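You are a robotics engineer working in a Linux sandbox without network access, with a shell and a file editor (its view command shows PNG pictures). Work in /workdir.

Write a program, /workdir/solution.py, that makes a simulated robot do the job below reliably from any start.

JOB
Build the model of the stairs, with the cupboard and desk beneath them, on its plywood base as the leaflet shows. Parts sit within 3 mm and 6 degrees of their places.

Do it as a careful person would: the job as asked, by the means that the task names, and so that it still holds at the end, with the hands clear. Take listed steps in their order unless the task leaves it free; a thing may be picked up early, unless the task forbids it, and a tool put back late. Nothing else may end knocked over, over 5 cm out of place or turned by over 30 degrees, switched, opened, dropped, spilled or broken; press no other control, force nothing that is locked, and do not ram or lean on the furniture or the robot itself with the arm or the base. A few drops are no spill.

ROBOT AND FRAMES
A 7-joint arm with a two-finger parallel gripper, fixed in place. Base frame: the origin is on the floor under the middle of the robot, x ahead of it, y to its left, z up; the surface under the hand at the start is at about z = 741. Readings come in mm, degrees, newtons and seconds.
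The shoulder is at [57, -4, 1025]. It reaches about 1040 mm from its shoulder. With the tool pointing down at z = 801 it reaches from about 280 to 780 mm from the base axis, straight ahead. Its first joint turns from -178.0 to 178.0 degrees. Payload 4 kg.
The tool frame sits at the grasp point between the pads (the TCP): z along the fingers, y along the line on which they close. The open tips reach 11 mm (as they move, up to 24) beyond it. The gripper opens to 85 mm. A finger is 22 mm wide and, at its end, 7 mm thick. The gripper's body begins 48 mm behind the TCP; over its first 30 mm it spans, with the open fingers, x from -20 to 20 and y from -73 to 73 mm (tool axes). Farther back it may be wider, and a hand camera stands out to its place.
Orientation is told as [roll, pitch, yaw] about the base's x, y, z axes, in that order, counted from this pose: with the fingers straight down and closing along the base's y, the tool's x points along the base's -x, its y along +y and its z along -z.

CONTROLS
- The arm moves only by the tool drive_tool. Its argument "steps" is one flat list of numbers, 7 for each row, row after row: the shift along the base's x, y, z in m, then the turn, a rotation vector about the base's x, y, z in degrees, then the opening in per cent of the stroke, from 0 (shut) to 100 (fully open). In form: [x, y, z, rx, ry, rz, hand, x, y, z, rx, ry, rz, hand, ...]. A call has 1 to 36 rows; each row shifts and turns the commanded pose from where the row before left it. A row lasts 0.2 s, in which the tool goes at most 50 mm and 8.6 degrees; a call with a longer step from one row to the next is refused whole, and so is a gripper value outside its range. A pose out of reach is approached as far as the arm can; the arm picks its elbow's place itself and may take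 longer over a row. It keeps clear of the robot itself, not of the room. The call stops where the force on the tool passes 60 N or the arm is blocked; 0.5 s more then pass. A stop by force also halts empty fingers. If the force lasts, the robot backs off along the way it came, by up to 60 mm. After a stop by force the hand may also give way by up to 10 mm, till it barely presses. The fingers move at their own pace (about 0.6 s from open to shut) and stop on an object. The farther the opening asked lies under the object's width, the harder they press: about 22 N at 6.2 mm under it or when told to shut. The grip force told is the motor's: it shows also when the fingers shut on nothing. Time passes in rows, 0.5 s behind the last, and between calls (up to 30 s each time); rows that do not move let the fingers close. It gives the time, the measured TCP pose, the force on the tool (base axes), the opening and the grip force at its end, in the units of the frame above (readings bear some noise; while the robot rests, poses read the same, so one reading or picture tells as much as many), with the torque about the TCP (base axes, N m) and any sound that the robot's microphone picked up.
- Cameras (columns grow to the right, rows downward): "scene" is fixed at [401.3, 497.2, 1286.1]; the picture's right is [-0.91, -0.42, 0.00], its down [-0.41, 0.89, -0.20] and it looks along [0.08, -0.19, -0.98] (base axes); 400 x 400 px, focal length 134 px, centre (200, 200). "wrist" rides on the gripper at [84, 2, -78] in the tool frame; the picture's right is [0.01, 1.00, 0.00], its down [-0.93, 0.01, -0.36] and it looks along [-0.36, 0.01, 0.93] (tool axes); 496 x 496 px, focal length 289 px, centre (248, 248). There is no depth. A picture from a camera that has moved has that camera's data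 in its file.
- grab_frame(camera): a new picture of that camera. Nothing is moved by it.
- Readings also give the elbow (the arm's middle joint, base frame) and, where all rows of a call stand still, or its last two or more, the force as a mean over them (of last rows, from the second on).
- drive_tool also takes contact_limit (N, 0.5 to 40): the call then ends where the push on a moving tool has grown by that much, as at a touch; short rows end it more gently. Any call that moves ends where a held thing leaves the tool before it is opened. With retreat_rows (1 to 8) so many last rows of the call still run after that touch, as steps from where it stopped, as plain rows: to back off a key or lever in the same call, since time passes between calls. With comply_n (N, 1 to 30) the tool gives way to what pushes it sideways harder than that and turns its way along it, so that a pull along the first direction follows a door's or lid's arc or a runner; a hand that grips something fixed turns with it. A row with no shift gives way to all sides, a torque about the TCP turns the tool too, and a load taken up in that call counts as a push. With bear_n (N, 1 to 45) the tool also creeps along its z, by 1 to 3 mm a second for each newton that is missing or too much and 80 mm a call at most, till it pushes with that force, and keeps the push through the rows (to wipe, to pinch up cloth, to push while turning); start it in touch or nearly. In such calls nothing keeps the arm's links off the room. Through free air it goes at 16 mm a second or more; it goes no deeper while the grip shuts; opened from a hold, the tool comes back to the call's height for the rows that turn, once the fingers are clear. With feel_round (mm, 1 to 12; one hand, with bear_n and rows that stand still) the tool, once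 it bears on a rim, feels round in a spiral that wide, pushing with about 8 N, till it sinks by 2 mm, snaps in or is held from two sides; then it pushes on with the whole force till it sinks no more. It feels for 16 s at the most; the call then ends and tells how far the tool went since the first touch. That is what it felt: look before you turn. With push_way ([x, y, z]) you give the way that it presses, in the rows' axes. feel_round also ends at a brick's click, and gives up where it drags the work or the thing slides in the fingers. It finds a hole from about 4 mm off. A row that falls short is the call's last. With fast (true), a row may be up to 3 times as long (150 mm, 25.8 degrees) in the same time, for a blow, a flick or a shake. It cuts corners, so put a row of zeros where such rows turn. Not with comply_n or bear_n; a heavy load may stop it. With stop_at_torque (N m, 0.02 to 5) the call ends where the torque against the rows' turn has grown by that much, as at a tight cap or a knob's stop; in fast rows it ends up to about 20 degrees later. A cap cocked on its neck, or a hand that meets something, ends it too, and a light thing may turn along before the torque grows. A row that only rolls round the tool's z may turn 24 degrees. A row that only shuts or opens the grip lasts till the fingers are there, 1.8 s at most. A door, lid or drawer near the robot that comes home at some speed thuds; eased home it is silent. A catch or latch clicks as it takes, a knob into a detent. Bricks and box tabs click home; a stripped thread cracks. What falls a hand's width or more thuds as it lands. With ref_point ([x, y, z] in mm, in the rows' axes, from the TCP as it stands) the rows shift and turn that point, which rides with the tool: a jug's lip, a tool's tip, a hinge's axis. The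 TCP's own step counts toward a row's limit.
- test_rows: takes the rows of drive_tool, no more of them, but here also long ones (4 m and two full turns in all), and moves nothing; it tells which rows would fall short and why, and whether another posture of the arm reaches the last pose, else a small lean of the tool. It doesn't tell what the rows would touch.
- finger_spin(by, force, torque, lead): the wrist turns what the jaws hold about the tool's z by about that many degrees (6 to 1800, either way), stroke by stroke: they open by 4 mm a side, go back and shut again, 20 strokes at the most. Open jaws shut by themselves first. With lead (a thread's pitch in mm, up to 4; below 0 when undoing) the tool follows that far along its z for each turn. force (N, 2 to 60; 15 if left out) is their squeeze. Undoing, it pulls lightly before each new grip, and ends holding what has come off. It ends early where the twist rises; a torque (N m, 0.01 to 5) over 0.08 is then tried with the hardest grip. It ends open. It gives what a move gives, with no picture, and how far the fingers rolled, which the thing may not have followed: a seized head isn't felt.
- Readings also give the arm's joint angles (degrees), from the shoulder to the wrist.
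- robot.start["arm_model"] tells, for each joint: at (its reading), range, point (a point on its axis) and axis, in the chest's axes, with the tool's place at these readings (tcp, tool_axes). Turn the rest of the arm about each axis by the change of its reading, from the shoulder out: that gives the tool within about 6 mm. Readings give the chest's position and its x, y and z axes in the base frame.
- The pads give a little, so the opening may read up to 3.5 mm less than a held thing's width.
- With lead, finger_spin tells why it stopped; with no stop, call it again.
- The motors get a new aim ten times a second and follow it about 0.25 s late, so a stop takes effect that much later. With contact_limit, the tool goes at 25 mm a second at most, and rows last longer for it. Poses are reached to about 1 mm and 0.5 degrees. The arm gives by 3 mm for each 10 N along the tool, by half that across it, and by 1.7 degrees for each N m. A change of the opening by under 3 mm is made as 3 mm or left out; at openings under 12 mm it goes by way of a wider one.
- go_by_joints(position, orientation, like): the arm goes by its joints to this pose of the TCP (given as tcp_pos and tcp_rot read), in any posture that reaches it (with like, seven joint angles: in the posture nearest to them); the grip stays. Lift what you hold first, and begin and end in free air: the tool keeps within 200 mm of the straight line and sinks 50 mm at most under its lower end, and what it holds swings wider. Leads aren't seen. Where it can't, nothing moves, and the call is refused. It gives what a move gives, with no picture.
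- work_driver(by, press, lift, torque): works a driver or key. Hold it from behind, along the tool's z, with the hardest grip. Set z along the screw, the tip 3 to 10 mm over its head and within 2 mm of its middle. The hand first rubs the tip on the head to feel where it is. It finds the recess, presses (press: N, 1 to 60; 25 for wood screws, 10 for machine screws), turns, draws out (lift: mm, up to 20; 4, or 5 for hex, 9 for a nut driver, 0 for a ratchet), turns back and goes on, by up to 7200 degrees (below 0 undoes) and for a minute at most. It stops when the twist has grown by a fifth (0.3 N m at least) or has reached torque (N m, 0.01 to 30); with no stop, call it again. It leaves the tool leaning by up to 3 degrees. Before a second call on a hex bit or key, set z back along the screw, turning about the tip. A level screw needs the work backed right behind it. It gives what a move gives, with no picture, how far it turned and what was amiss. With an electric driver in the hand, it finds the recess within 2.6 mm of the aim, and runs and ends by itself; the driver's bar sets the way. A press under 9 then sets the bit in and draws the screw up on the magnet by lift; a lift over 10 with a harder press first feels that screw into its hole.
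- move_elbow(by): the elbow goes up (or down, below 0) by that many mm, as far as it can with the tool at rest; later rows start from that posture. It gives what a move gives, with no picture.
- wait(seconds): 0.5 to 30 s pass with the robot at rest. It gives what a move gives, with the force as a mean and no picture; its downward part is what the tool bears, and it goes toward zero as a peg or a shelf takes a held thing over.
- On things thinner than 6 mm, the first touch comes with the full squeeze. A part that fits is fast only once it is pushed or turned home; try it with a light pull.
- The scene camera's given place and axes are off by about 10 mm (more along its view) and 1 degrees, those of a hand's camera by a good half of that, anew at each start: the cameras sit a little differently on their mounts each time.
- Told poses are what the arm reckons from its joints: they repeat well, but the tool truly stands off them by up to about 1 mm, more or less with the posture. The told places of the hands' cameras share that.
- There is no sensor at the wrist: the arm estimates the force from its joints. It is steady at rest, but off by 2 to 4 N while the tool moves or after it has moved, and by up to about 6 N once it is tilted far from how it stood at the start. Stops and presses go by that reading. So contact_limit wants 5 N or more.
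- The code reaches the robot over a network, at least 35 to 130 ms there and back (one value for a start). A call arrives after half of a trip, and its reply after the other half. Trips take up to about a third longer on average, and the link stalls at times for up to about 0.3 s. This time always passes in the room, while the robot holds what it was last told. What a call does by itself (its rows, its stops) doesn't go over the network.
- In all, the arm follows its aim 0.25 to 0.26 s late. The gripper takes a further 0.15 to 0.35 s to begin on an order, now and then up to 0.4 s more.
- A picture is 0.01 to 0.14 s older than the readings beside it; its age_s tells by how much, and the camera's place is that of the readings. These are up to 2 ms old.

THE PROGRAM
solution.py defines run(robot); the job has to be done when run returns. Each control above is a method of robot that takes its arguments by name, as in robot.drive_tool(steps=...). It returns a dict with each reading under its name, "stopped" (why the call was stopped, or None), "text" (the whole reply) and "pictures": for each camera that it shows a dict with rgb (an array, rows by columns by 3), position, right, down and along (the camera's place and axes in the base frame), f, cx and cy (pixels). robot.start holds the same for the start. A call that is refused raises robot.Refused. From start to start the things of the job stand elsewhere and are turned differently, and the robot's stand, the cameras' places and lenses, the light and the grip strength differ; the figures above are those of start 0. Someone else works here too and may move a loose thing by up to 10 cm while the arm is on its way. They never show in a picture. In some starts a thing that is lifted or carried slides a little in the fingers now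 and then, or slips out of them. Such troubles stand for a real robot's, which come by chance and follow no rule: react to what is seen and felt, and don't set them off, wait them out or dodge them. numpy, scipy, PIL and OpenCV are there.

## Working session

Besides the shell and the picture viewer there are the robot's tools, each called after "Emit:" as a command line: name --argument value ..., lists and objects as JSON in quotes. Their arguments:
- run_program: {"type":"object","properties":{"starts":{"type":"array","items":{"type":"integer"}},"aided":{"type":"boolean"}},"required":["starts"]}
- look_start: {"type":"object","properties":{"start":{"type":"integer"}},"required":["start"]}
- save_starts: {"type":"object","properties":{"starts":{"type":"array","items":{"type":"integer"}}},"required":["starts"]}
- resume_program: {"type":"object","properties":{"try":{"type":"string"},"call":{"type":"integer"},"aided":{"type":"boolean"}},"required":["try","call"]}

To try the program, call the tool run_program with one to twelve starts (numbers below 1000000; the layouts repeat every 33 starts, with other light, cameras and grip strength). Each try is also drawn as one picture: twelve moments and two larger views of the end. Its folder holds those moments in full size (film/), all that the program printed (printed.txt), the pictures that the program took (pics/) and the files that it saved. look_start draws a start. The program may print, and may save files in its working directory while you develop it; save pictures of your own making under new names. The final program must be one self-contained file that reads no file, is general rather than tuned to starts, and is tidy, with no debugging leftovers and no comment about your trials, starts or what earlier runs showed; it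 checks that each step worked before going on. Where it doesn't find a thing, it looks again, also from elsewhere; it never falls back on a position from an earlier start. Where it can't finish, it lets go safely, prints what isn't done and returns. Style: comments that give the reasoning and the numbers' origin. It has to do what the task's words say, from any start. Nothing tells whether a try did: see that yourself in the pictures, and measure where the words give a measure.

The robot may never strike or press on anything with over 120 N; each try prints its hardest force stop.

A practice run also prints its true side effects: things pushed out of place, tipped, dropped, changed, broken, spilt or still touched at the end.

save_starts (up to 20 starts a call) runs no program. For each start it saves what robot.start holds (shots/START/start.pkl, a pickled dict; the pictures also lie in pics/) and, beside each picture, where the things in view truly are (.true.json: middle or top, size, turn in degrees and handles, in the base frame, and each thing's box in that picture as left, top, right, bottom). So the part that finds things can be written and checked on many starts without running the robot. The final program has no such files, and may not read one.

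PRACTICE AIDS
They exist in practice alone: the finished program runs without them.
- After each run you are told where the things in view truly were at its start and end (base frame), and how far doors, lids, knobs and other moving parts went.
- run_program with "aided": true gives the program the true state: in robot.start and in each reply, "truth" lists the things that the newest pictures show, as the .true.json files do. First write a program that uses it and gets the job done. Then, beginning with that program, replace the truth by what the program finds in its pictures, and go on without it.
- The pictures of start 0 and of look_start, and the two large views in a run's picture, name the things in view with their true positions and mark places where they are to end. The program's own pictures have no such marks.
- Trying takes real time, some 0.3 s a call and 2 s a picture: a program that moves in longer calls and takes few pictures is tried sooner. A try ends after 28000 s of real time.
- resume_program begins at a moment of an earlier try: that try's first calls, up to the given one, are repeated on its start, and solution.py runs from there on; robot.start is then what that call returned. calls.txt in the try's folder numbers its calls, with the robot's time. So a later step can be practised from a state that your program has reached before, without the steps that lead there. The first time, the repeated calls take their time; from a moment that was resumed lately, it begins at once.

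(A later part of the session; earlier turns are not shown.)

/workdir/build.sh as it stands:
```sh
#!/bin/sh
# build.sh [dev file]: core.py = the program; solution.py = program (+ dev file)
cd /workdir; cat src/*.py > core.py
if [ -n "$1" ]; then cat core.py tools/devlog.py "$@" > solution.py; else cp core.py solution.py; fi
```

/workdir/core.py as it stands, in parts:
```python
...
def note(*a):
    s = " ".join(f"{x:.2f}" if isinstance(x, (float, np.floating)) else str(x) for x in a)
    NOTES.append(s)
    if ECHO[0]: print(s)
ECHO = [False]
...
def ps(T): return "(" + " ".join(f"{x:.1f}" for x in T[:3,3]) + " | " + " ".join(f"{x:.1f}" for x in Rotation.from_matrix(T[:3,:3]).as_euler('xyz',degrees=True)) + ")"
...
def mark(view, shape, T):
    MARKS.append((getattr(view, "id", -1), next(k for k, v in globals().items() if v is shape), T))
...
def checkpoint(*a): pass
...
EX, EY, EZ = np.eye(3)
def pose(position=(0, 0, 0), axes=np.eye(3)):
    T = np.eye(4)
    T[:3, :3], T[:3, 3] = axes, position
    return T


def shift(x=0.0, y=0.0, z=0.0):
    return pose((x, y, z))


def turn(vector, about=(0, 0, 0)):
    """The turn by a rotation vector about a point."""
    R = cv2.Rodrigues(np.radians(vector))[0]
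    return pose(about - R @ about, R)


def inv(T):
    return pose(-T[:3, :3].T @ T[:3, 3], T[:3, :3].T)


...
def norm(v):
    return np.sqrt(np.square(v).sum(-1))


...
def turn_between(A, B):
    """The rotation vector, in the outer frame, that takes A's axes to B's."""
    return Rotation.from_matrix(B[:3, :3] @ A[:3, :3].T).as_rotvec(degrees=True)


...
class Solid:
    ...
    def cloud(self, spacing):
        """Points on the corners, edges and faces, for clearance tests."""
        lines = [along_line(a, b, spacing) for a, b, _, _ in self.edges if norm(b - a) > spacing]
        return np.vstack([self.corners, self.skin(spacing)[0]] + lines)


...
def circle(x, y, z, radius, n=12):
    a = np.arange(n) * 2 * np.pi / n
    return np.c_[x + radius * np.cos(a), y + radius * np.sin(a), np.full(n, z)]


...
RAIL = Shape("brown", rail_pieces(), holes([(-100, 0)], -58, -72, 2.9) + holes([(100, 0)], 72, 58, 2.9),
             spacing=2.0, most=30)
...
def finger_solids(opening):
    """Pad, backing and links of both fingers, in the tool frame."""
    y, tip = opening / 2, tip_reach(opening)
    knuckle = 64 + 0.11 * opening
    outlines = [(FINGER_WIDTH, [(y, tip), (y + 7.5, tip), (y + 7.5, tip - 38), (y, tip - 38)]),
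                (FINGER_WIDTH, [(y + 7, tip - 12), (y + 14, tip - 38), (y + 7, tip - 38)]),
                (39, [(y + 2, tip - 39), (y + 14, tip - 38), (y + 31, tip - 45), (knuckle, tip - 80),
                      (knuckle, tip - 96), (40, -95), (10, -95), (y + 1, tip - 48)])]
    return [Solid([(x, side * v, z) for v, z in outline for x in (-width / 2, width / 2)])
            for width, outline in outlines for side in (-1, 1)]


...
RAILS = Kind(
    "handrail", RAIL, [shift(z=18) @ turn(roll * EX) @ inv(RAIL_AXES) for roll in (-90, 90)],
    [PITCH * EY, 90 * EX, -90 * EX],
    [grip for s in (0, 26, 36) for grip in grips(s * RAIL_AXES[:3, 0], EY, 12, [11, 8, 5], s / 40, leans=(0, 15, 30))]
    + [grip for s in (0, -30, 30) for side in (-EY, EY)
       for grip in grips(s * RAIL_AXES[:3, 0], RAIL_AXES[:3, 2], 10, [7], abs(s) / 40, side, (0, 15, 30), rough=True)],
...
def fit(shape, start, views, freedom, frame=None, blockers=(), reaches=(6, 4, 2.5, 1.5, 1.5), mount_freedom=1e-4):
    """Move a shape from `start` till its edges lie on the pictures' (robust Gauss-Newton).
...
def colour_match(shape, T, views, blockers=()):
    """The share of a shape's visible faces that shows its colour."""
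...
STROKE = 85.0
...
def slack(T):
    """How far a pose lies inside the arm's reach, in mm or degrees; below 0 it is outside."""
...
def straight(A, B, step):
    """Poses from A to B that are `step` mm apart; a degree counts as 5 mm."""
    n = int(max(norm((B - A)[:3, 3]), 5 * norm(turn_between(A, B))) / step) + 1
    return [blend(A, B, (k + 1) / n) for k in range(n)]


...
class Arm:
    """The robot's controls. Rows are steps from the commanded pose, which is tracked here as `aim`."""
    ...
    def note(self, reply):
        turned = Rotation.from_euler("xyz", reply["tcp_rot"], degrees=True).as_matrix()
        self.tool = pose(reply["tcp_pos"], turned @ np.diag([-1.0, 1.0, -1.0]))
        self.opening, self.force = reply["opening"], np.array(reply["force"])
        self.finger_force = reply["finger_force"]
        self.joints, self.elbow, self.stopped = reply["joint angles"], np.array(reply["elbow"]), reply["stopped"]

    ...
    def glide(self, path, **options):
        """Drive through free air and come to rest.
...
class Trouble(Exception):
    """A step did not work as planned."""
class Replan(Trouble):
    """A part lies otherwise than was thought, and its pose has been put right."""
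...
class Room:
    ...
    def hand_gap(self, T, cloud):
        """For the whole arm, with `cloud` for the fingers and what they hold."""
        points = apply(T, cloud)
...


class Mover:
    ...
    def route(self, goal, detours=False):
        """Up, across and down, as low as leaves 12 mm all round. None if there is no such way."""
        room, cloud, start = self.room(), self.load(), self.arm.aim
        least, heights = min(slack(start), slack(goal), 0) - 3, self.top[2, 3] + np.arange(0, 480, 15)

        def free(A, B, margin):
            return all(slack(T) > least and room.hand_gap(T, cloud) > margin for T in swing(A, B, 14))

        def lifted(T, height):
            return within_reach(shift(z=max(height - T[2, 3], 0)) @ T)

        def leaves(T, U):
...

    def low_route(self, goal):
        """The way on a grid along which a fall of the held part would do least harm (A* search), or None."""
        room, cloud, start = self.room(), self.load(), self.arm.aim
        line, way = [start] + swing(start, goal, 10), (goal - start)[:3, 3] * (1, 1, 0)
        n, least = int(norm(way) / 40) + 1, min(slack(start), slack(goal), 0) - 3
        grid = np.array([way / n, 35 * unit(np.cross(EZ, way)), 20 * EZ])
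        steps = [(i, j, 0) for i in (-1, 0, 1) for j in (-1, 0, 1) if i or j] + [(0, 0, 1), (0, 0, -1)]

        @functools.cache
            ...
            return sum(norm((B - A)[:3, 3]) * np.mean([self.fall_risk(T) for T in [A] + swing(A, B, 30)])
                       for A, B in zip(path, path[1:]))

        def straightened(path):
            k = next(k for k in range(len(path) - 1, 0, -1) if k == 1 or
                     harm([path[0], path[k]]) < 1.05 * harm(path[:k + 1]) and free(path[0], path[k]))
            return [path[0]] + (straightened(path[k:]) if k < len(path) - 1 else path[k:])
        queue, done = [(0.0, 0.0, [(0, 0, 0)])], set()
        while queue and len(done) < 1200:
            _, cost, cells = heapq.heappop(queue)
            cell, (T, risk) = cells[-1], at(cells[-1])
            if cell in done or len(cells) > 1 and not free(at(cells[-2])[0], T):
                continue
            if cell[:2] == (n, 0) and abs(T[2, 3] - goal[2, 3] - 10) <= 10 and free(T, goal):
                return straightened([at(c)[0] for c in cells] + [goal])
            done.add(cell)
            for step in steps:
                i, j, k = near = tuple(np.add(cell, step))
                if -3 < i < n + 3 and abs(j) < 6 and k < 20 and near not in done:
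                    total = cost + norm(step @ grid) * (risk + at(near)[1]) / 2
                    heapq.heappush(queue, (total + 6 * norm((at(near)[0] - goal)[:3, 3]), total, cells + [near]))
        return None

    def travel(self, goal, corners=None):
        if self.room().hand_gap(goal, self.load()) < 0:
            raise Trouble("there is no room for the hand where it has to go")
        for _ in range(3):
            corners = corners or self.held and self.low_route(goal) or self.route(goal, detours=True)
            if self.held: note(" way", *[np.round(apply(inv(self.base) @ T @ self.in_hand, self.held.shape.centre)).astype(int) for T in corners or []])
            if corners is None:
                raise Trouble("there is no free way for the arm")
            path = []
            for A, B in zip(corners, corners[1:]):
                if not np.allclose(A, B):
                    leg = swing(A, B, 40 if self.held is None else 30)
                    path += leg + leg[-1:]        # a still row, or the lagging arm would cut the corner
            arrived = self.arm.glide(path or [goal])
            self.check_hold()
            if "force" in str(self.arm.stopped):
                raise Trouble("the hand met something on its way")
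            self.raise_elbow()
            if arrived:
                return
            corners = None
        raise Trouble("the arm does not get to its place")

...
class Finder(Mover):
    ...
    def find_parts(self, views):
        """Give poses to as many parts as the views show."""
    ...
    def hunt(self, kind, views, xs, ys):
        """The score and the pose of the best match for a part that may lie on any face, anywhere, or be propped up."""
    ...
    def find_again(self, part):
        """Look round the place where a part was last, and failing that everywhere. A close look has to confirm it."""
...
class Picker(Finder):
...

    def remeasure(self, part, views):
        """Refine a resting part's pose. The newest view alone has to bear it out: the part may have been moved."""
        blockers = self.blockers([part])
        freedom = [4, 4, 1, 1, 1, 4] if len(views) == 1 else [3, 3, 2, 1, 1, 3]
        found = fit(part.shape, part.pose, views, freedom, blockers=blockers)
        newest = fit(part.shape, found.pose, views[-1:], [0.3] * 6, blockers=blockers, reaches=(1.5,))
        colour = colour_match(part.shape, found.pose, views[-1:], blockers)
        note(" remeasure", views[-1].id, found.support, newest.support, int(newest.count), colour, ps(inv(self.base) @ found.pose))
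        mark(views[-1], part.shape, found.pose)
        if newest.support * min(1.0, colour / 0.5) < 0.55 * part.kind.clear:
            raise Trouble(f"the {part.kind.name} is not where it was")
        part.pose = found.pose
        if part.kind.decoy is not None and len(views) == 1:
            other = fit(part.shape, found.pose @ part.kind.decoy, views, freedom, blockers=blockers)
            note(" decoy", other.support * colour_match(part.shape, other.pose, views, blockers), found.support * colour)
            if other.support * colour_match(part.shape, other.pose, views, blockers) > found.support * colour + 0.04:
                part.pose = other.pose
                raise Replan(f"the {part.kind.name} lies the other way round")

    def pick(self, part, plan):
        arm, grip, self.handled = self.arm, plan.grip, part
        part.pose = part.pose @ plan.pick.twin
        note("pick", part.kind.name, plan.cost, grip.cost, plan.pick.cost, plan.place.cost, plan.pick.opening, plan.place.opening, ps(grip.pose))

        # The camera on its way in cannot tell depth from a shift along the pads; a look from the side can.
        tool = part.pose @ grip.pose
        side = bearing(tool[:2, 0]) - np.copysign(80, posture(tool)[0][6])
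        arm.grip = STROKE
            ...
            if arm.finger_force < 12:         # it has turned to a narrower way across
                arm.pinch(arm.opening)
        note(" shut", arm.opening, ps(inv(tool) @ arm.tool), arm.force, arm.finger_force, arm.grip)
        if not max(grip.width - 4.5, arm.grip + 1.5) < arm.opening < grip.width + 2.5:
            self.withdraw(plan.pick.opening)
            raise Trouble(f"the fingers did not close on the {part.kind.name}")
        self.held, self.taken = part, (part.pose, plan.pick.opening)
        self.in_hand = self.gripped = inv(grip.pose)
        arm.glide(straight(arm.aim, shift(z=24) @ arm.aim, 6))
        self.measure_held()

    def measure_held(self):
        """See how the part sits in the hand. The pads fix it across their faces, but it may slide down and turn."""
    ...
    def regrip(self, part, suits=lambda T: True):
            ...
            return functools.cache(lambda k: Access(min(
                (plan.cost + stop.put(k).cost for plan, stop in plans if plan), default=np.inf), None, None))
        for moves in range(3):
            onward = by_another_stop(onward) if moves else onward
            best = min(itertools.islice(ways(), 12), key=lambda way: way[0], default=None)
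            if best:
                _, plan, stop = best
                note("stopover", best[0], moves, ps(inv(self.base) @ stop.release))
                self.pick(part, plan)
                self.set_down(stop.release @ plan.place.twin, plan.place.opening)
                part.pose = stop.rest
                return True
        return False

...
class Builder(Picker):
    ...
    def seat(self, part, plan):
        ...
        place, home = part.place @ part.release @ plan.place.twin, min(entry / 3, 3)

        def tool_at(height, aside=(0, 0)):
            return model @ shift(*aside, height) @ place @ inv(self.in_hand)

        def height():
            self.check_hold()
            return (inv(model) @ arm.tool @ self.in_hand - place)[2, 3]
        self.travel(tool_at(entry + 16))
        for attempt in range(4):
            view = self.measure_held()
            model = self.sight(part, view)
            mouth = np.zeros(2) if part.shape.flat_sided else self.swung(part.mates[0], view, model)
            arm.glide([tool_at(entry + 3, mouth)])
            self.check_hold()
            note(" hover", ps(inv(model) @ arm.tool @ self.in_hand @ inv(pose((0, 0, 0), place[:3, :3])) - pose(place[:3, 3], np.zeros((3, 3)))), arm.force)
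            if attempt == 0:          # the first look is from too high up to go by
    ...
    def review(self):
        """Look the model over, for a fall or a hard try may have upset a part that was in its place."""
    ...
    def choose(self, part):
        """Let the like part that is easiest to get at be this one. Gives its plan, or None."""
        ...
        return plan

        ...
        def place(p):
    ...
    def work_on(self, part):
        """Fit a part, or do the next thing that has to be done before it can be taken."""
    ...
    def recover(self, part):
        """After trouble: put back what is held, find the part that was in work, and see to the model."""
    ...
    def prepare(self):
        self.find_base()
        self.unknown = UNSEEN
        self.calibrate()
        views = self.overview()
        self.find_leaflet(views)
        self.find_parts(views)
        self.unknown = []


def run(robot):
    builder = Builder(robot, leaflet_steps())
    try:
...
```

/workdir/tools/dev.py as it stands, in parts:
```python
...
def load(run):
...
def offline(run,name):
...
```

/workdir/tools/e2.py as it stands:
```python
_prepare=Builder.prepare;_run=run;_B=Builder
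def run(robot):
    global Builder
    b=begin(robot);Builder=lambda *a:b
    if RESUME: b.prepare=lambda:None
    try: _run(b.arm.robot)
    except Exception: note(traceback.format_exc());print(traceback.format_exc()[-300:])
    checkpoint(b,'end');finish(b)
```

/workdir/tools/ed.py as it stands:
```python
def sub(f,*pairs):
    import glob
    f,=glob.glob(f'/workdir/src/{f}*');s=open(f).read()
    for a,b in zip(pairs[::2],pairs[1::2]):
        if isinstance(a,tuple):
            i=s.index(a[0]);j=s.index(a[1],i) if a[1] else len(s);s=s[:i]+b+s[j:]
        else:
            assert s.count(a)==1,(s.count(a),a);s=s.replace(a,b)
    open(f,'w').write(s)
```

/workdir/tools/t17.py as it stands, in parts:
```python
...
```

View /workdir/v/a.png

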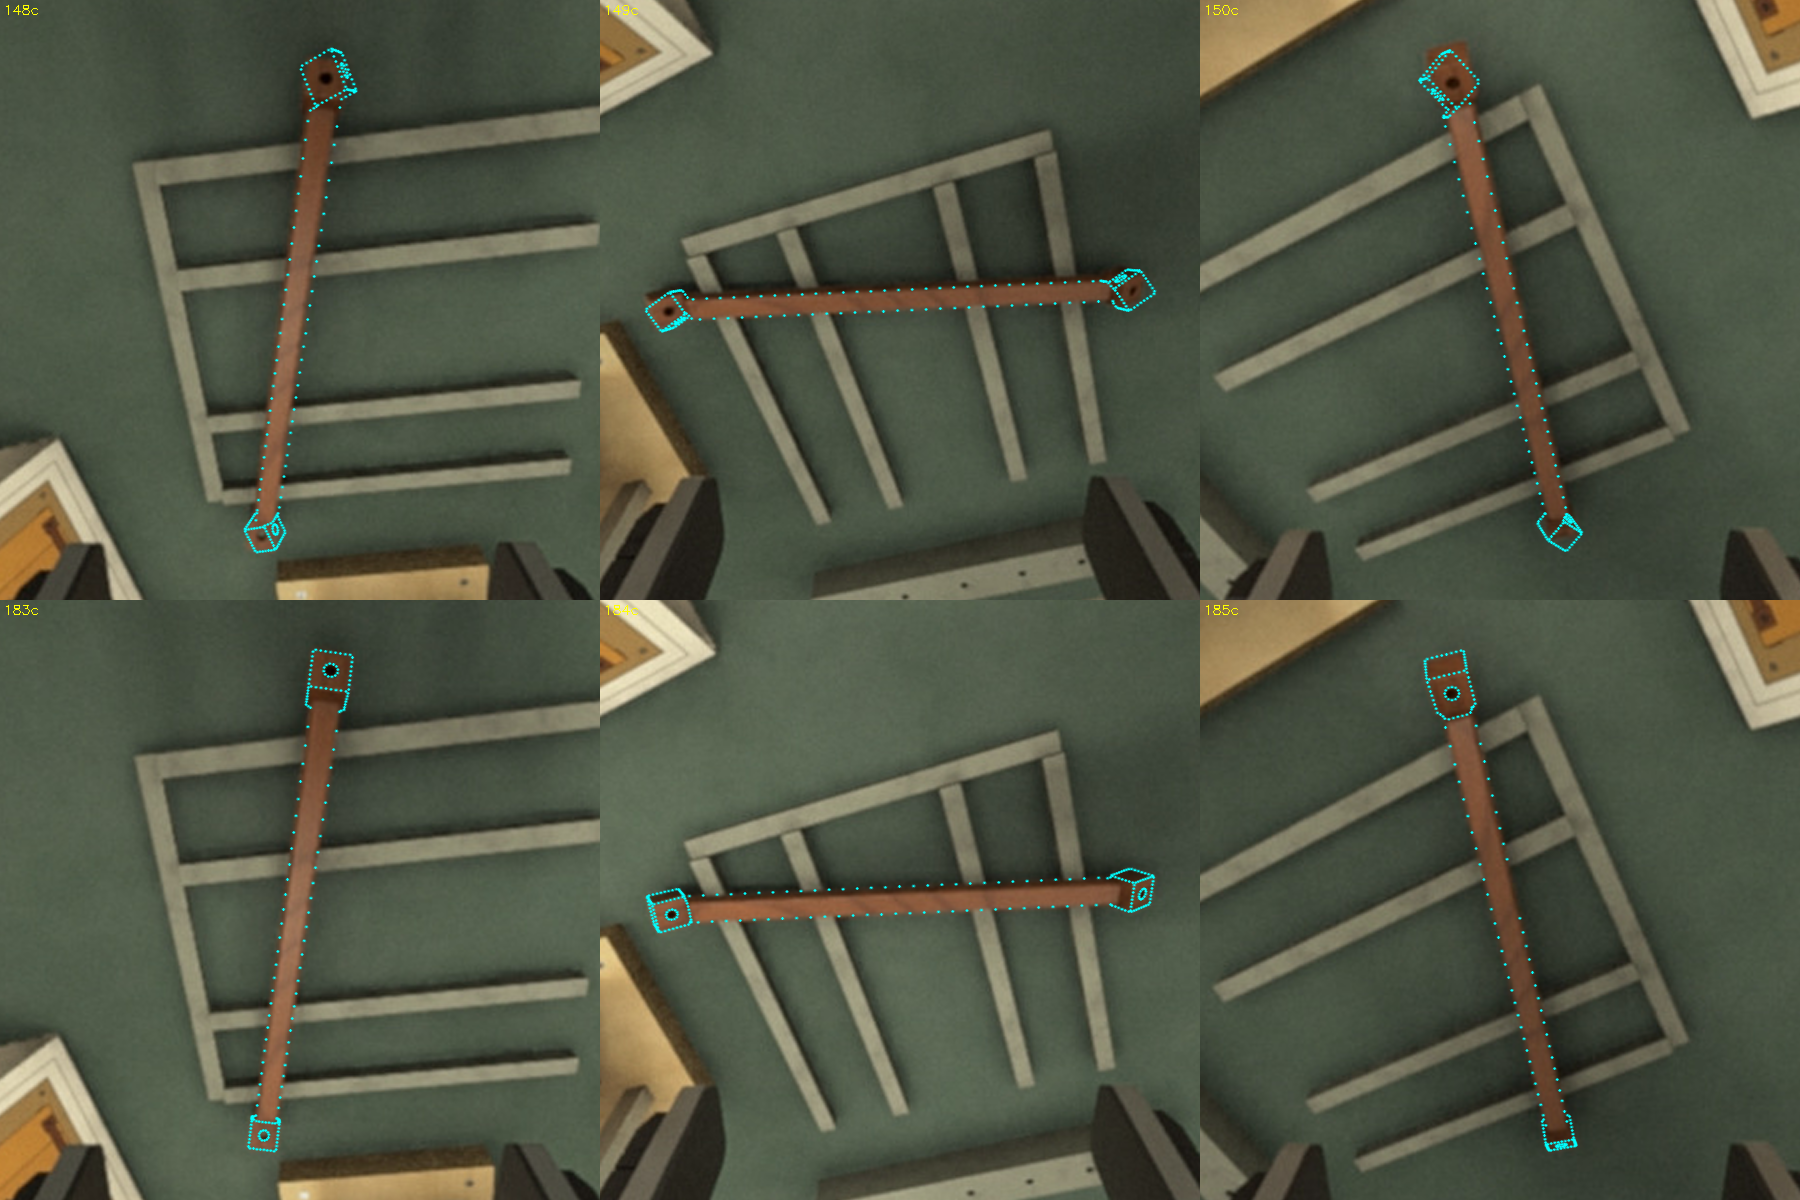

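```bash
cd /workdir/tools; python3 - <<'E'
from ed import sub
sub('10','''        self.centre, self.radius = (self.low + self.high) / 2, norm(self.high - self.low) / 2
''','''        self.centre, self.radius = (self.low + self.high) / 2, norm(self.high - self.low) / 2
        self.long_axis = np.linalg.eigh(np.cov(self.cloud.T))[1][:, -1]
''')
sub('70','''        moves = [(turn(yaw * EZ, centre), False) for yaw in (0, 180)]
''','''        moves = [(turn(yaw * EZ, centre), False) for yaw in (0, 180)]
        moves += [(turn(roll * T[:3, :3] @ shape.long_axis, centre), True) for roll in range(30, 360, 30) if shape.flat_sided]
''','''if not wanted or score < 0.45:''','''if not wanted or score < min(0.45, 0.6 * kind.clear):''')
E
cd ..; ./build.sh; cd tools; cat > t18.py <<'E'
from dev import *
b,D,V=offline('015_start0','18t2');p=b.parts[18];p.pose=None
for i in (145,148,155,159,162,169,176):
    b.hunt(RAILS,V[i:i+3],(150,450),(-110,190))
ECHO[0]=False
for run in ('015_start0','015_start11','015_start13','013_start7','013_start9','012_start3','011_start1','011_start12'):
    try: D,V=load(run)
    except Exception as e: continue
    print(run,*['%d:%.2f'%(j,fit(RAIL,T,[V[j]],[1]*6).support) for j,n,T in D['marks'] if n=='RAIL'][:5],'..',*['%d:%.2f'%(j,fit(RAIL,T,[V[j]],[1]*6).support) for j,n,T in D['marks'] if n=='RAIL'][-10:])
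E
python3 t18.py
cat > t19.py <<'E'
from dev import *
ECHO[0]=False
b,D,V=offline('015_start0','7');a=b.arm;p=b.parts[7]
plan=b.choose(p)
p.pose=p.pose@plan.pick.twin;a.aim=a.tool=shift(z=24)@p.pose@plan.grip.pose;b.held=p;b.in_hand=inv(plan.grip.pose);a.opening=plan.grip.width;a.grip=0
goal=b.base@shift(z=p.kind.entry+16)@p.place@p.release@plan.place.twin@plan.grip.pose
print(ps(inv(b.base)@a.aim),ps(inv(b.base)@goal),slack(a.aim),slack(goal))
room=b.room();c=b.load()
for T in b.route(goal,True): print(ps(inv(b.base)@T),slack(T),room.hand_gap(T,c))
for z in range(0,200,20): print(z,*['%.1f %.1f |'%(slack(shift(z=z)@T),room.hand_gap(shift(z=z)@T,c)) for T in (a.aim,goal)])
E
python3 t19.py
```

```text
 hunt [145, 146, 147] 0.51 (301.2 38.7 14.5 | -2.1 33.1 -15.0)
 hunt [148, 149, 150] 0.52 (301.2 38.6 14.9 | -2.0 33.1 -14.9)
 hunt [155, 156, 157] 0.51 (301.3 38.5 14.5 | -2.0 33.1 -14.9)
 hunt [159, 160, 161] 0.52 (301.2 38.6 14.9 | -2.8 33.1 -15.3)
 hunt [162, 163, 164] 0.53 (301.1 38.6 14.8 | -2.3 33.0 -15.0)
 hunt [169, 170, 171] 0.53 (301.2 38.7 14.9 | -2.4 33.1 -15.1)
 hunt [176, 177, 178] 0.54 (301.2 38.5 14.7 | -1.9 33.2 -14.8)
015_start0 140:0.58 141:0.70 142:0.72 143:0.59 144:0.27 .. 196:0.63 197:0.72 198:0.76 199:0.78 200:0.81 201:0.73 202:0.59 203:0.68 204:0.56 205:0.55
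015_start11 160:0.59 161:0.61 162:0.57 163:0.56 164:0.25 .. 171:0.53 172:0.56 173:0.70 174:0.74 175:0.74 176:0.66 177:0.56 178:0.46 179:0.42 180:0.54
015_start13 137:0.70 138:0.75 139:0.76 140:0.82 141:0.35 .. 148:0.67 149:0.72 150:0.77 151:0.80 152:0.75 153:0.83 154:0.71 155:0.71 156:0.66 157:0.68
013_start7 156:0.72 157:0.76 158:0.75 159:0.78 160:0.23 .. 167:0.66 168:0.78 169:0.74 170:0.80 171:0.81 172:0.79 173:0.72 174:0.77 175:0.63 176:0.67
013_start9 126:0.59 127:0.73 128:0.78 129:0.79 130:0.25 .. 168:0.65 169:0.70 170:0.69 171:0.72 172:0.74 173:0.67 174:0.57 175:0.66 176:0.56 177:0.59
011_start1 132:0.71 133:0.79 134:0.81 135:0.74 136:0.77 .. 136:0.77 137:0.80 138:0.77 139:0.83 140:0.83 141:0.80 142:0.68 143:0.74 144:0.71 145:0.74
011_start12 142:0.66 143:0.67 144:0.67 145:0.65 146:0.32 .. 146:0.32 147:0.72 148:0.73 149:0.68 150:0.72 151:0.74 152:0.60 153:0.74 154:0.61 155:0.56
(374.0 174.7 29.3 | 179.9 -0.0 153.5) (-66.4 -17.0 96.8 | 169.5 0.0 90.0) 28.406139719027124 45.17967331879944
(374.0 174.7 29.3 | 179.9 -0.0 153.5) 28.406139719027124 14.0
(371.6 167.8 192.0 | 179.9 -0.0 153.5) -1.1368683772161603e-13 14.0
(-66.4 -17.0 192.0 | 169.5 0.0 90.0) 39.114972242144816 14.0
(-66.4 -17.0 96.8 | 169.5 0.0 90.0) 45.17967331879944 5.088015589899982
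0 28.4 14.0 | 45.2 5.1 |
20 26.0 14.0 | 47.9 14.0 |
40 23.1 14.0 | 47.2 14.0 |
60 19.6 14.0 | 44.4 14.0 |
80 15.5 14.0 | 41.4 14.0 |
100 10.9 14.0 | 38.4 14.0 |
120 5.8 14.0 | 35.3 14.0 |
140 0.1 14.0 | 32.2 14.0 |
160 -6.1 14.0 | 28.9 14.0 |
180 -12.7 14.0 | 25.6 14.0 |
```

```bash
cd /workdir/tools; python3 - <<'E'
from ed import sub
sub('60','''    def low_route(self, goal):''','''    def low_route(self, start, goal):''',
'''        room, cloud, start = self.room(), self.load(), self.arm.aim
        line, way''','''        room, cloud = self.room(), self.load()
        line, way''',
'while queue and len(done) < 1200:','while queue:',
'abs(j) < 6 and k < 20','abs(j) < 8 and k < 16',
'''corners = corners or self.held and self.low_route(goal) or self.route(goal, detours=True)''',
'''corners = corners or self.held and self.low_route(self.arm.aim, goal) or self.route(goal, detours=True)''')
sub('20','''(39, [(y + 2, tip - 39), (y + 14, tip - 38), (y + 31, tip - 45), (knuckle, tip - 80),''','''(42, [(y + 2, tip - 39), (y + 15, tip - 38), (y + 32, tip - 44), (knuckle, tip - 80),''')
sub('80',('    def remeasure(','    def pick('),'''    def remeasure(self, part, views):
        """Refine a resting part's pose. The newest view alone has to bear it out: the part may have been moved."""
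        kind, shape, blockers = part.kind, part.shape, self.blockers([part])

        def scored(start):
            T = fit(shape, start, views, [4, 4, len(views), 1, 1, 4], blockers=blockers).pose
            edges = fit(shape, T, views[-1:], [0.3] * 6, blockers=blockers, reaches=(1.5,)).support
            return edges * min(1.0, colour_match(shape, T, views[-1:], blockers) / 0.5), T
        score, T = scored(part.pose)
        note(" remeasure", views[-1].id, score, ps(inv(self.base) @ T))
        mark(views[-1], shape, T)
        if len(views) == 1:
            starts = [T] + [pose(d * way) @ part.pose for d in (7, 14) for way in circle(0, 0, 0, 1, 8)
                            if score < 0.8 * kind.clear]
            starts += [start @ kind.decoy for start in starts if kind.decoy is not None]
            better, U = max(map(scored, starts), key=lambda s: s[0])
            if better > max(score + 0.05, 0.65 * kind.clear):
                note(" better", better, ps(inv(self.base) @ U))
                part.pose = U
                raise Replan(f"the {kind.name} lies a little otherwise than it seemed to")
        if score < 0.55 * kind.clear:
            raise Trouble(f"the {kind.name} is not where it was")
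        part.pose = T

''',
'''        arm.glide(straight(arm.aim, shift(z=24) @ arm.aim, 6))
        self.measure_held()
''','''
    def carry(self, T):
        """Lift the part that has just been gripped, see that it has come along, and bring it to pose T."""
        arm, gripped, lifted = self.arm, self.gripped, shift(z=24) @ self.arm.aim
        corners = self.low_route(lifted, T @ inv(gripped))
        arm.glide(straight(arm.aim, lifted, 6))
        self.measure_held()
        goal = T @ inv(self.in_hand)
        self.travel(goal, corners[:-1] + [goal] if corners and self.gripped is gripped else None)
''',
'''                self.pick(part, plan)
''','''                self.pick(part, plan)
                self.carry(shift(z=30) @ stop.release @ plan.place.twin)
''')
sub('90','self.travel(tool_at(entry + 16))','self.carry(model @ shift(z=entry + 16) @ place)',
'''        self.find_parts(views)
''','''        self.find_parts(views)
        for part in self.parts:
            if part.pose is None:
                with contextlib.suppress(Trouble):      # it may come to light as others are taken away
                    self.find_again(part)
''')
E
cat > e6.py <<'E'
# forced drops (practice of the recovery only); a part that cannot be recovered is skipped with its dependants
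P_DROP=0.4
_carry=Builder.carry;_drive=Arm.drive;_measure=Builder.measure_held
def carry(self,T):
    p=self.held
    if not hasattr(self.arm,'rng'): self.arm.rng=np.random.default_rng(int(abs(self.base[0,3])*1000))
    self.arm.armed=not hasattr(p,'tested') and self.arm.rng.random()<P_DROP;p.tested=True
    try: _carry(self,T)
    finally: self.arm.armed=False
def drive(self,path,**o):
    if not(getattr(self,'armed',False) and len(path)>7): return _drive(self,path,**o)
    self.armed=False;rows=[]
    for goal in path:
        for T in straight(self.aim,goal,42):
            rows.append([*(T-self.aim)[:3,3]/1000,*turn_between(self.aim,T),100*self.grip/STROKE]);self.aim=T
    k=int(self.rng.random()**1.3*min(len(rows)-2,32));note('FORCED row',k,'of',len(rows));rows=rows[:k+3]
    for r in rows[k:]: r[6]=min(100,100*(self.opening+12)/STROKE)
    self.note(self.robot.drive_tool(steps=np.ravel(rows).tolist()));self.aim=self.tool;self.grip=self.opening;self.stopped='left the tool'
    return False
Builder.carry=carry;Arm.drive=drive
def build(self):
    turns,trouble,skip=collections.Counter(),None,set()
    for part in iter(lambda: next((p for p in self.parts if not p.fitted and p not in skip and all(m.fitted for m in p.mates)),None),None):
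        turns[part]+=1
        if turns[part]==1: self.tries.clear();checkpoint(self,str(self.parts.index(part)))
        elif turns[part]>11: skip.add(part);note('TROUBLE G A V E');trouble=None;continue
        try:
            if trouble is None or isinstance(trouble,Replan): self.work_on(part)
            else: self.recover(part);checkpoint(self,f"{self.parts.index(part)}r{turns[part]}")
            trouble=None
            if all(p.fitted for p in self.parts): checkpoint(self,"19");self.review()
        except Trouble as error:
            note("TROUBLE",error);checkpoint(self,f"{self.parts.index(part)}t{turns[part]}");trouble=error
            turns[part]+=11*isinstance(error,Stuck)
Builder.build=build
E
cd ..; ./build.sh; cd tools; cat t11.py; python3 t17.py 015_start0 | sed -n 7,11p; python3 t11.py 015_start0 | tail -22 | cut -c1-150
```

```text
# offline dry run of the planner through a whole layout
from dev import *
import core
def dry(b,only=None,say=print):
    out=[]
    b.pick=lambda part,plan:None;b.set_down=lambda *a:None;b.travel=lambda *a:None;b.remeasure=lambda *a:None;b.find_again=lambda p:None
    a=b.arm;a.view=lambda:None;a.drive=a.glide=lambda *x,**k:True;a.force=0
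    for k,p in enumerate(b.parts):
        s='';t=time.time()
        if (only is None or k in only) and not p.fitted:
            for it in range(7):
                plan=b.choose(p)
                if plan: s+=f'{plan.cost:.1f}';break
                n=len(NOTES)
                try: b.bring_within_reach(p)
                except Trouble: s+='STUCK';break
                l=[x for x in NOTES[n:] if x.startswith(('slide','stopover'))][0]
                s+='R' if l.startswith('stop') else ('S' if 'True' in l else 's')+l.split()[2]+','
            else: s+='LOOP'
            out.append(f'{k}:{s}'+(f'({time.time()-t:.0f}s)' if time.time()-t>5 else ''))
        p.pose,p.fitted=b.base@p.place,True
    return ' '.join(out)
if __name__=='__main__':
    ECHO[0]='-v' in sys.argv
    for run in sys.argv[1:]:
        if run[0]!='-':
            b,D,V=offline(*(run.split(':')+['0'])[:2]);print(run,dry(b),flush=True)Traceback (most recent call last):
  File "/workdir/tools/t17.py", line 10, in <module>
    t=time.time();r=b.low_route(goal);print(k,'%.1fs'%(time.time()-t),'%.1f'%plan.grip.cost,*[','.join('%d'%x for x in apply(inv(b.base)@T@b.in_hand,p.shape.centre)) for T in r or []],flush=True)
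                    ~~~~~~~~~~~^^^^^^
TypeError: Mover.low_route() missing 1 required positional argument: 'goal'
Traceback (most recent call last):
  File "/workdir/tools/t11.py", line 27, in <module>
    b,D,V=offline(*(run.split(':')+['0'])[:2]);print(run,dry(b),flush=True)
                                                         ~~~^^^
  File "/workdir/tools/t11.py", line 15, in dry
    try: b.bring_within_reach(p)
         ~~~~~~~~~~~~~~~~~~~~^^^
  File "/workdir/core.py", line 1922, in bring_within_reach
    if move(part):
       ~~~~^^^^^^
  File "/workdir/core.py", line 1671, in regrip
    self.carry(shift(z=30) @ stop.release @ plan.place.twin)
    ~~~~~~~~~~^^^^^^^^^^^^^^^^^^^^^^^^^^^^^^^^^^^^^^^^^^^^^^
  File "/workdir/core.py", line 1549, in carry
    arm, gripped, lifted = self.arm, self.gripped, shift(z=24) @ self.arm.aim
                                     ^^^^^^^^^^^^
AttributeError: 'Builder' object has no attribute 'gripped'
```

```bash
cd /workdir/tools; sed -i 's/b.low_route(goal)/b.low_route(a.aim,goal)/' t17.py; sed -i 's/b.pick=lambda part,plan:None;/b.pick=b.carry=lambda *a:None;/' t11.py; (python3 t17.py 015_start0 | sed -n 7,11p) & python3 t11.py 015_start0 015_start11 015_start13 015_start2 | cut -c1-250; wait; cd ..; ./build.sh tools/e2.py tools/e6.py
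```

```text
6 1.8s 0.0 221,-98,18 175,-121,98 47,-155,38 -106,-144,38 -122,-66,58 -101,0,58 -101,0,45
7 3.0s 3.7 358,182,8 214,-106,87 103,-117,107 -6,-128,88 -68,-78,88 -62,0,76
8 3.6s 3.0 374,-29,18 208,-122,118 89,-113,118 47,-145,118 -27,-69,118 -21,0,96
9 4.0s 1.7 394,-109,18 165,-120,118 121,-143,118 20,-111,118 -13,-100,118 17,0,123
10 3.0s 2.2 226,66,18 232,-43,78 212,-89,178 71,-32,178 58,0,149
015_start0 0:4.3 1:3.7 2:1.7 3:2.9 4:1.3 5:1.3 6:3.0 7:5.5 8:5.0 9:5.2 10:4.3 11:5.1 12:1.1 13:1.1 14:1.2 15:1.3 16:1.2 17:1.2 18:R2.2
015_start11 0:1.4 1:1.1 2:1.4 3:2.0 4:1.7 5:1.7 6:3.5 7:5.3 8:3.5 9:4.3 10:4.3 11:S3,5.7(8s) 12:1.0 13:1.0 14:1.0 15:1.0 16:1.2 17:1.0 18:R2.2
015_start13 0:1.3 1:1.4 2:1.7 3:7.3 4:2.3 5:1.8 6:2.7 7:4.8 8:3.0 9:3.5 10:3.7 11:3.8 12:1.0 13:1.0 14:1.0 15:1.0 16:1.2 17:1.0 18:R2.3
015_start2 0:R1.7 1:3.1 2:11.2 3:1.7 4:1.8 5:1.3 6:1.5 7:5.2(5s) 8:2.8 9:3.9 10:4.5 11:5.2 12:1.1 13:1.1 14:1.1 15:1.1 16:1.2 17:1.0 18:R2.2
```

Emit:
run_program --starts '[16,17,18,19,2,10]' --aided true

```text
start 16: the program ran to its end; ended at 518 s after 227 calls; force stops 0; side effects: none; picture: runs/017_start16/film.png
truly, at the start (base frame, mm): model cupboard middle [377.0, 794.0, 775.0], turned -130.0 degrees; model desk leg middle [124.0, 420.0, 774.0], turned -57.0 degrees; model desk well middle [186.0, 697.0, 754.0], turned 91.0 degrees; model desk lid middle [73.0, 487.0, 750.0], turned 56.0 degrees; wall string middle [247.0, 561.0, 832.0], turned -143.0 degrees; open string middle [209.0, 616.0, 829.0], turned -149.0 degrees; stair tread middle [478.0, 176.0, 760.0], turned 29.0 degrees; newel post middle [370.0, 134.0, 805.0], turned -53.0 degrees; stair tread middle [531.0, 63.0, 760.0], turned 41.0 degrees;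 baluster middle [424.0, 64.0, 799.0], turned -53.0 degrees; stair tread middle [535.0, 214.0, 760.0], turned 35.0 degrees; baluster middle [472.0, 0.0, 799.0], turned -53.0 degrees; stair tread middle [613.0, 96.0, 760.0], turned 37.0 degrees; baluster middle [398.0, 98.0, 799.0], turned -53.0 degrees; stair tread middle [593.0, 246.0, 760.0], turned 27.0 degrees; baluster middle [496.0, -31.0, 799.0], turned -53.0 degrees
truly, at the end (base frame, mm): model cupboard middle [389.0, 407.0, 793.0], turned -52.0 degrees; model desk lid middle [423.0, 359.0, 814.0], turned -53.0 degrees; wall string middle [520.0, 522.0, 753.0], turned -67.0 degrees; open string middle [361.0, 378.0, 836.0], turned -53.0 degrees; stair tread middle [478.0, 176.0, 760.0], turned 29.0 degrees; stair tread middle [531.0, 63.0, 760.0], turned 41.0 degrees; stair tread middle [535.0, 214.0, 760.0], turned 35.0 degrees; baluster middle [472.0, 0.0, 799.0], turned -53.0 degrees; stair tread middle [613.0, 96.0, 760.0], turned 37.0 degrees; stair tread middle [593.0, 246.0, 760.0], turned 27.0 degrees; stair tread middle [673.0, 135.0, 760.0], turned 37.0 degrees; newel post middle [448.0, 32.0, 805.0], turned -53.0 degrees; handrail middle [237.0, 320.0, 765.0], turned -91.0 degrees; stair model leaflet middle [690.0, 587.0, 879.0], turned -53.0 degrees
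Not done; still to be fitted: wall string, tread, tread, tread, tread, tread, tread, baluster, baluster, baluster, baluster, newel post, newel post, handrail.

start 17: the program ran to its end; ended at 2972 s after 1144 calls; force stops 0; side effects: none; picture: runs/017_start17/film.png
truly, at the start (base frame, mm): model cupboard middle [153.0, 744.0, 777.0], turned -8.0 degrees; model desk leg middle [217.0, 447.0, 776.0], turned -24.0 degrees; model desk well middle [241.0, 811.0, 756.0], turned 151.0 degrees; model desk lid middle [82.0, 671.0, 751.0], turned -54.0 degrees; wall string middle [303.0, 602.0, 834.0], turned -134.0 degrees; open string middle [257.0, 622.0, 828.0], turned -128.0 degrees; stair tread middle [559.0, 223.0, 760.0], turned 42.0 degrees; newel post middle [491.0, 199.0, 807.0], turned -44.0 degrees; stair tread middle [668.0, 136.0, 762.0], turned 51.0 degrees; baluster middle [554.0, 138.0, 801.0], turned -44.0 degrees; stair tread middle [625.0, 299.0, 762.0], turned 55.0 degrees; baluster middle [583.0, 110.0, 801.0], turned -44.0 degrees; stair tread middle [713.0, 185.0, 762.0], turned 51.0 degrees; baluster middle [524.0, 167.0, 801.0], turned -44.0 degrees; stair tread middle [682.0, 370.0, 762.0], turned 63.0 degrees; baluster middle [612.0, 82.0, 801.0], turned -44.0 degrees
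truly, at the end (base frame, mm): model desk lid middle [511.0, 427.0, 817.0], turned -43.0 degrees; wall string middle [500.0, 496.0, 841.0], turned -44.0 degrees; open string middle [444.0, 438.0, 838.0], turned -44.0 degrees; stair tread middle [513.0, 427.0, 894.0], turned -44.0 degrees; newel post middle [491.0, 199.0, 807.0], turned -44.0 degrees; stair tread middle [427.0, 510.0, 816.0], turned 136.0 degrees; baluster middle [334.0, 650.0, 753.0], turned 129.0 degrees; stair tread middle [484.0, 455.0, 868.0], turned -44.0 degrees; baluster middle [400.0, 482.0, 849.0], turned -14.0 degrees; stair tread middle [456.0, 482.0, 842.0], turned -44.0 degrees; baluster middle [540.0, 221.0, 753.0], turned 19.0 degrees; stair tread middle [543.0, 399.0, 920.0], turned 136.0 degrees; baluster middle [428.0, 454.0, 875.0], turned 16.0 degrees; stair tread middle [830.0, 327.0, 752.0], turned 42.0 degrees; newel post middle [515.0, 371.0, 959.0], turned 1.0 degrees; handrail middle [382.0, 340.0, 767.0], turned -68.0 degrees
Not done; still to be fitted: desk lid, tread, baluster, baluster, newel post, handrail.

start 18: the program ran to its end; ended at 758 s after 275 calls; force stops 0; side effects: none; picture: runs/017_start18/film.png
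truly, at the start (base frame, mm): model cupboard middle [123.0, 871.0, 775.0], turned 166.0 degrees; model desk leg middle [-12.0, 464.0, 774.0], turned -37.0 degrees; model desk well middle [20.0, 791.0, 754.0], turned -120.0 degrees; model desk lid middle [-50.0, 692.0, 750.0], turned -171.0 degrees; wall string middle [45.0, 654.0, 832.0], turned 48.0 degrees; open string middle [86.0, 617.0, 829.0], turned 48.0 degrees; stair tread middle [379.0, 269.0, 760.0], turned 48.0 degrees; newel post middle [415.0, 110.0, 806.0], turned -42.0 degrees; stair tread middle [466.0, 176.0, 760.0], turned 39.0 degrees; baluster middle [355.0, 163.0, 800.0], turned -42.0 degrees; stair tread middle [408.0, 325.0, 760.0], turned 46.0 degrees; baluster middle [324.0, 191.0, 800.0], turned -42.0 degrees; stair tread middle [516.0, 241.0, 760.0], turned 61.0 degrees; baluster middle [385.0, 137.0, 800.0], turned -42.0 degrees; stair tread middle [485.0, 370.0, 760.0], turned 56.0 degrees; baluster middle [290.0, 222.0, 800.0], turned -42.0 degrees
truly, at the end (base frame, mm): model cupboard middle [123.0, 871.0, 775.0], turned 166.0 degrees; model desk leg middle [326.0, 430.0, 784.0], turned -42.0 degrees; model desk well middle [20.0, 791.0, 754.0], turned -120.0 degrees; model desk lid middle [-53.0, 692.0, 750.0], turned -170.0 degrees; wall string middle [-56.0, 672.0, 770.0], turned 55.0 degrees; open string middle [126.0, 555.0, 771.0], turned 48.0 degrees; stair tread middle [379.0, 269.0, 760.0], turned 48.0 degrees; newel post middle [415.0, 110.0, 806.0], turned -42.0 degrees; stair tread middle [466.0, 176.0, 760.0], turned 39.0 degrees; baluster middle [355.0, 163.0, 800.0], turned -42.0 degrees; stair tread middle [408.0, 325.0, 760.0], turned 46.0 degrees; baluster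 middle [324.0, 191.0, 800.0], turned -42.0 degrees; stair tread middle [516.0, 241.0, 760.0], turned 61.0 degrees; baluster middle [385.0, 137.0, 800.0], turned -42.0 degrees; stair tread middle [485.0, 370.0, 760.0], turned 56.0 degrees; baluster middle [290.0, 222.0, 800.0], turned -42.0 degrees
Not done; still to be fitted: cupboard, desk well, desk lid, wall string, open string, tread, tread, tread, tread, tread, tread, baluster, baluster, baluster, baluster, newel post, newel post, handrail.

start 19: the program ran to its end; ended at 1746 s after 641 calls; force stops 0; side effects: none; picture: runs/017_start19/film.png
truly, at the start (base frame, mm): model cupboard middle [219.0, 758.0, 768.0], turned 49.0 degrees; model desk leg middle [251.0, 445.0, 767.0], turned -47.0 degrees; model desk well middle [299.0, 718.0, 747.0], turned 60.0 degrees; model desk lid middle [97.0, 646.0, 743.0], turned 68.0 degrees; wall string middle [284.0, 622.0, 822.0], turned 34.0 degrees; open string middle [361.0, 595.0, 819.0], turned 54.0 degrees; stair tread middle [557.0, 235.0, 750.0], turned 54.0 degrees; newel post middle [604.0, 87.0, 798.0], turned -46.0 degrees; stair tread middle [686.0, 137.0, 753.0], turned 30.0 degrees; baluster middle [576.0, 116.0, 792.0], turned -46.0 degrees; stair tread middle [660.0, 265.0, 753.0], turned 51.0 degrees; baluster middle [515.0, 179.0, 792.0], turned -46.0 degrees; stair tread middle [762.0, 166.0, 753.0], turned 49.0 degrees; baluster middle [632.0, 58.0, 792.0], turned -46.0 degrees; stair tread middle [703.0, 329.0, 753.0], turned 43.0 degrees; baluster middle [659.0, 30.0, 792.0], turned -46.0 degrees
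truly, at the end (base frame, mm): model cupboard middle [500.0, 452.0, 786.0], turned -46.0 degrees; model desk leg middle [566.0, 384.0, 777.0], turned -46.0 degrees; model desk well middle [306.0, 723.0, 747.0], turned 49.0 degrees; model desk lid middle [97.0, 646.0, 743.0], turned 68.0 degrees; wall string middle [533.0, 476.0, 832.0], turned -46.0 degrees; open string middle [476.0, 420.0, 829.0], turned -46.0 degrees; stair tread middle [546.0, 232.0, 749.0], turned 39.0 degrees; newel post middle [604.0, 87.0, 798.0], turned -46.0 degrees; stair tread middle [433.0, 522.0, 781.0], turned -46.0 degrees; baluster middle [460.0, 436.0, 866.0], turned 14.0 degrees; stair tread middle [461.0, 493.0, 807.0], turned -46.0 degrees; baluster middle [379.0, 424.0, 745.0], turned 92.0 degrees; stair tread middle [489.0, 464.0, 833.0], turned -46.0 degrees; baluster middle [433.0, 465.0, 840.0], turned 14.0 degrees; stair tread middle [517.0, 436.0, 859.0], turned -46.0 degrees; baluster middle [498.0, 342.0, 745.0], turned 46.0 degrees
Not done; still to be fitted: desk well, desk lid, tread, tread, baluster, baluster, newel post, handrail.

start 2: the program ran to its end; ended at 1082 s after 500 calls; force stops 0; side effects: none; picture: runs/017_start2/film.png
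truly, at the start (base frame, mm): model cupboard middle [169.0, 835.0, 773.0], turned -179.0 degrees; model desk leg middle [50.0, 506.0, 772.0], turned -44.0 degrees; model desk well middle [-55.0, 774.0, 752.0], turned 22.0 degrees; model desk lid middle [-78.0, 602.0, 758.0], turned -38.0 degrees; wall string middle [115.0, 655.0, 830.0], turned -126.0 degrees; open string middle [72.0, 665.0, 824.0], turned -122.0 degrees; stair tread middle [423.0, 329.0, 758.0], turned 35.0 degrees; newel post middle [494.0, 184.0, 804.0], turned -36.0 degrees; stair tread middle [557.0, 242.0, 758.0], turned 68.0 degrees; baluster middle [429.0, 231.0, 798.0], turned -36.0 degrees; stair tread middle [501.0, 402.0, 758.0], turned 42.0 degrees; baluster middle [461.0, 207.0, 798.0], turned -36.0 degrees; stair tread middle [590.0, 325.0, 758.0], turned 47.0 degrees; baluster middle [358.0, 282.0, 798.0], turned -36.0 degrees; stair tread middle [527.0, 473.0, 758.0], turned 60.0 degrees; baluster middle [526.0, 160.0, 798.0], turned -36.0 degrees
truly, at the end (base frame, mm): model desk leg middle [373.0, 494.0, 782.0], turned -36.0 degrees; model desk lid middle [343.0, 512.0, 812.0], turned -36.0 degrees; wall string middle [325.0, 578.0, 837.0], turned -36.0 degrees; open string middle [278.0, 513.0, 834.0], turned -36.0 degrees; stair tread middle [219.0, 606.0, 786.0], turned -36.0 degrees; newel post middle [375.0, 389.0, 752.0], turned 48.0 degrees; stair tread middle [316.0, 535.0, 864.0], turned -36.0 degrees; baluster middle [292.0, 503.0, 898.0], turned 23.0 degrees; stair tread middle [251.0, 582.0, 812.0], turned 143.0 degrees; stair tread middle [283.0, 559.0, 838.0], turned -36.0 degrees; stair tread middle [348.0, 511.0, 890.0], turned -36.0 degrees; baluster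 middle [277.0, 456.0, 750.0], turned 34.0 degrees; stair tread middle [380.0, 488.0, 916.0], turned -36.0 degrees; handrail middle [203.0, 410.0, 763.0], turned -69.0 degrees; stair model leaflet middle [534.0, 722.0, 878.0], turned -42.0 degrees
Not done; still to be fitted: baluster, newel post, handrail.

start 10: the program ran to its end; ended at 949 s after 336 calls; force stops 0; side effects: none; picture: runs/017_start10/film.png
truly, at the start (base frame, mm): model cupboard middle [360.0, 706.0, 776.0], turned -130.0 degrees; model desk leg middle [305.0, 408.0, 775.0], turned -107.0 degrees; model desk well middle [255.0, 673.0, 755.0], turned -102.0 degrees; model desk lid middle [162.0, 538.0, 760.0], turned -165.0 degrees; wall string middle [387.0, 530.0, 833.0], turned -148.0 degrees; open string middle [358.0, 577.0, 830.0], turned -148.0 degrees; stair tread middle [561.0, 110.0, 761.0], turned 15.0 degrees; newel post middle [539.0, -15.0, 807.0], turned -58.0 degrees; stair tread middle [650.0, 11.0, 761.0], turned 15.0 degrees; baluster middle [518.0, 19.0, 801.0], turned -58.0 degrees; stair tread middle [627.0, 162.0, 761.0], turned 38.0 degrees; baluster middle [471.0, 94.0, 801.0], turned -58.0 degrees; stair tread middle [706.0, 61.0, 761.0], turned 31.0 degrees; baluster middle [560.0, -49.0, 801.0], turned -58.0 degrees; stair tread middle [773.0, 241.0, 751.0], turned 41.0 degrees; baluster middle [495.0, 55.0, 801.0], turned -58.0 degrees
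truly, at the end (base frame, mm): model cupboard middle [515.0, 364.0, 794.0], turned -58.0 degrees; model desk leg middle [565.0, 284.0, 785.0], turned -58.0 degrees; model desk well middle [255.0, 673.0, 755.0], turned -102.0 degrees; model desk lid middle [162.0, 538.0, 760.0], turned -165.0 degrees; wall string middle [452.0, 349.0, 792.0], turned -60.0 degrees; open string middle [388.0, 809.0, 827.0], turned -78.0 degrees; stair tread middle [561.0, 110.0, 761.0], turned 15.0 degrees; newel post middle [539.0, -15.0, 807.0], turned -58.0 degrees; stair tread middle [650.0, 11.0, 761.0], turned 15.0 degrees; baluster middle [518.0, 19.0, 801.0], turned -58.0 degrees; stair tread middle [627.0, 162.0, 761.0], turned 38.0 degrees; baluster middle [471.0, 94.0, 801.0], turned -58.0 degrees; stair tread middle [706.0, 61.0, 761.0], turned 31.0 degrees; baluster middle [560.0, -49.0, 801.0], turned -58.0 degrees; stair tread middle [773.0, 241.0, 751.0], turned 41.0 degrees; baluster middle [495.0, 55.0, 801.0], turned -58.0 degrees
Not done; still to be fitted: desk leg, desk well, desk lid, wall string, open string, tread, tread, tread, tread, tread, tread, baluster, baluster, baluster, baluster, newel post, newel post, handrail.
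```

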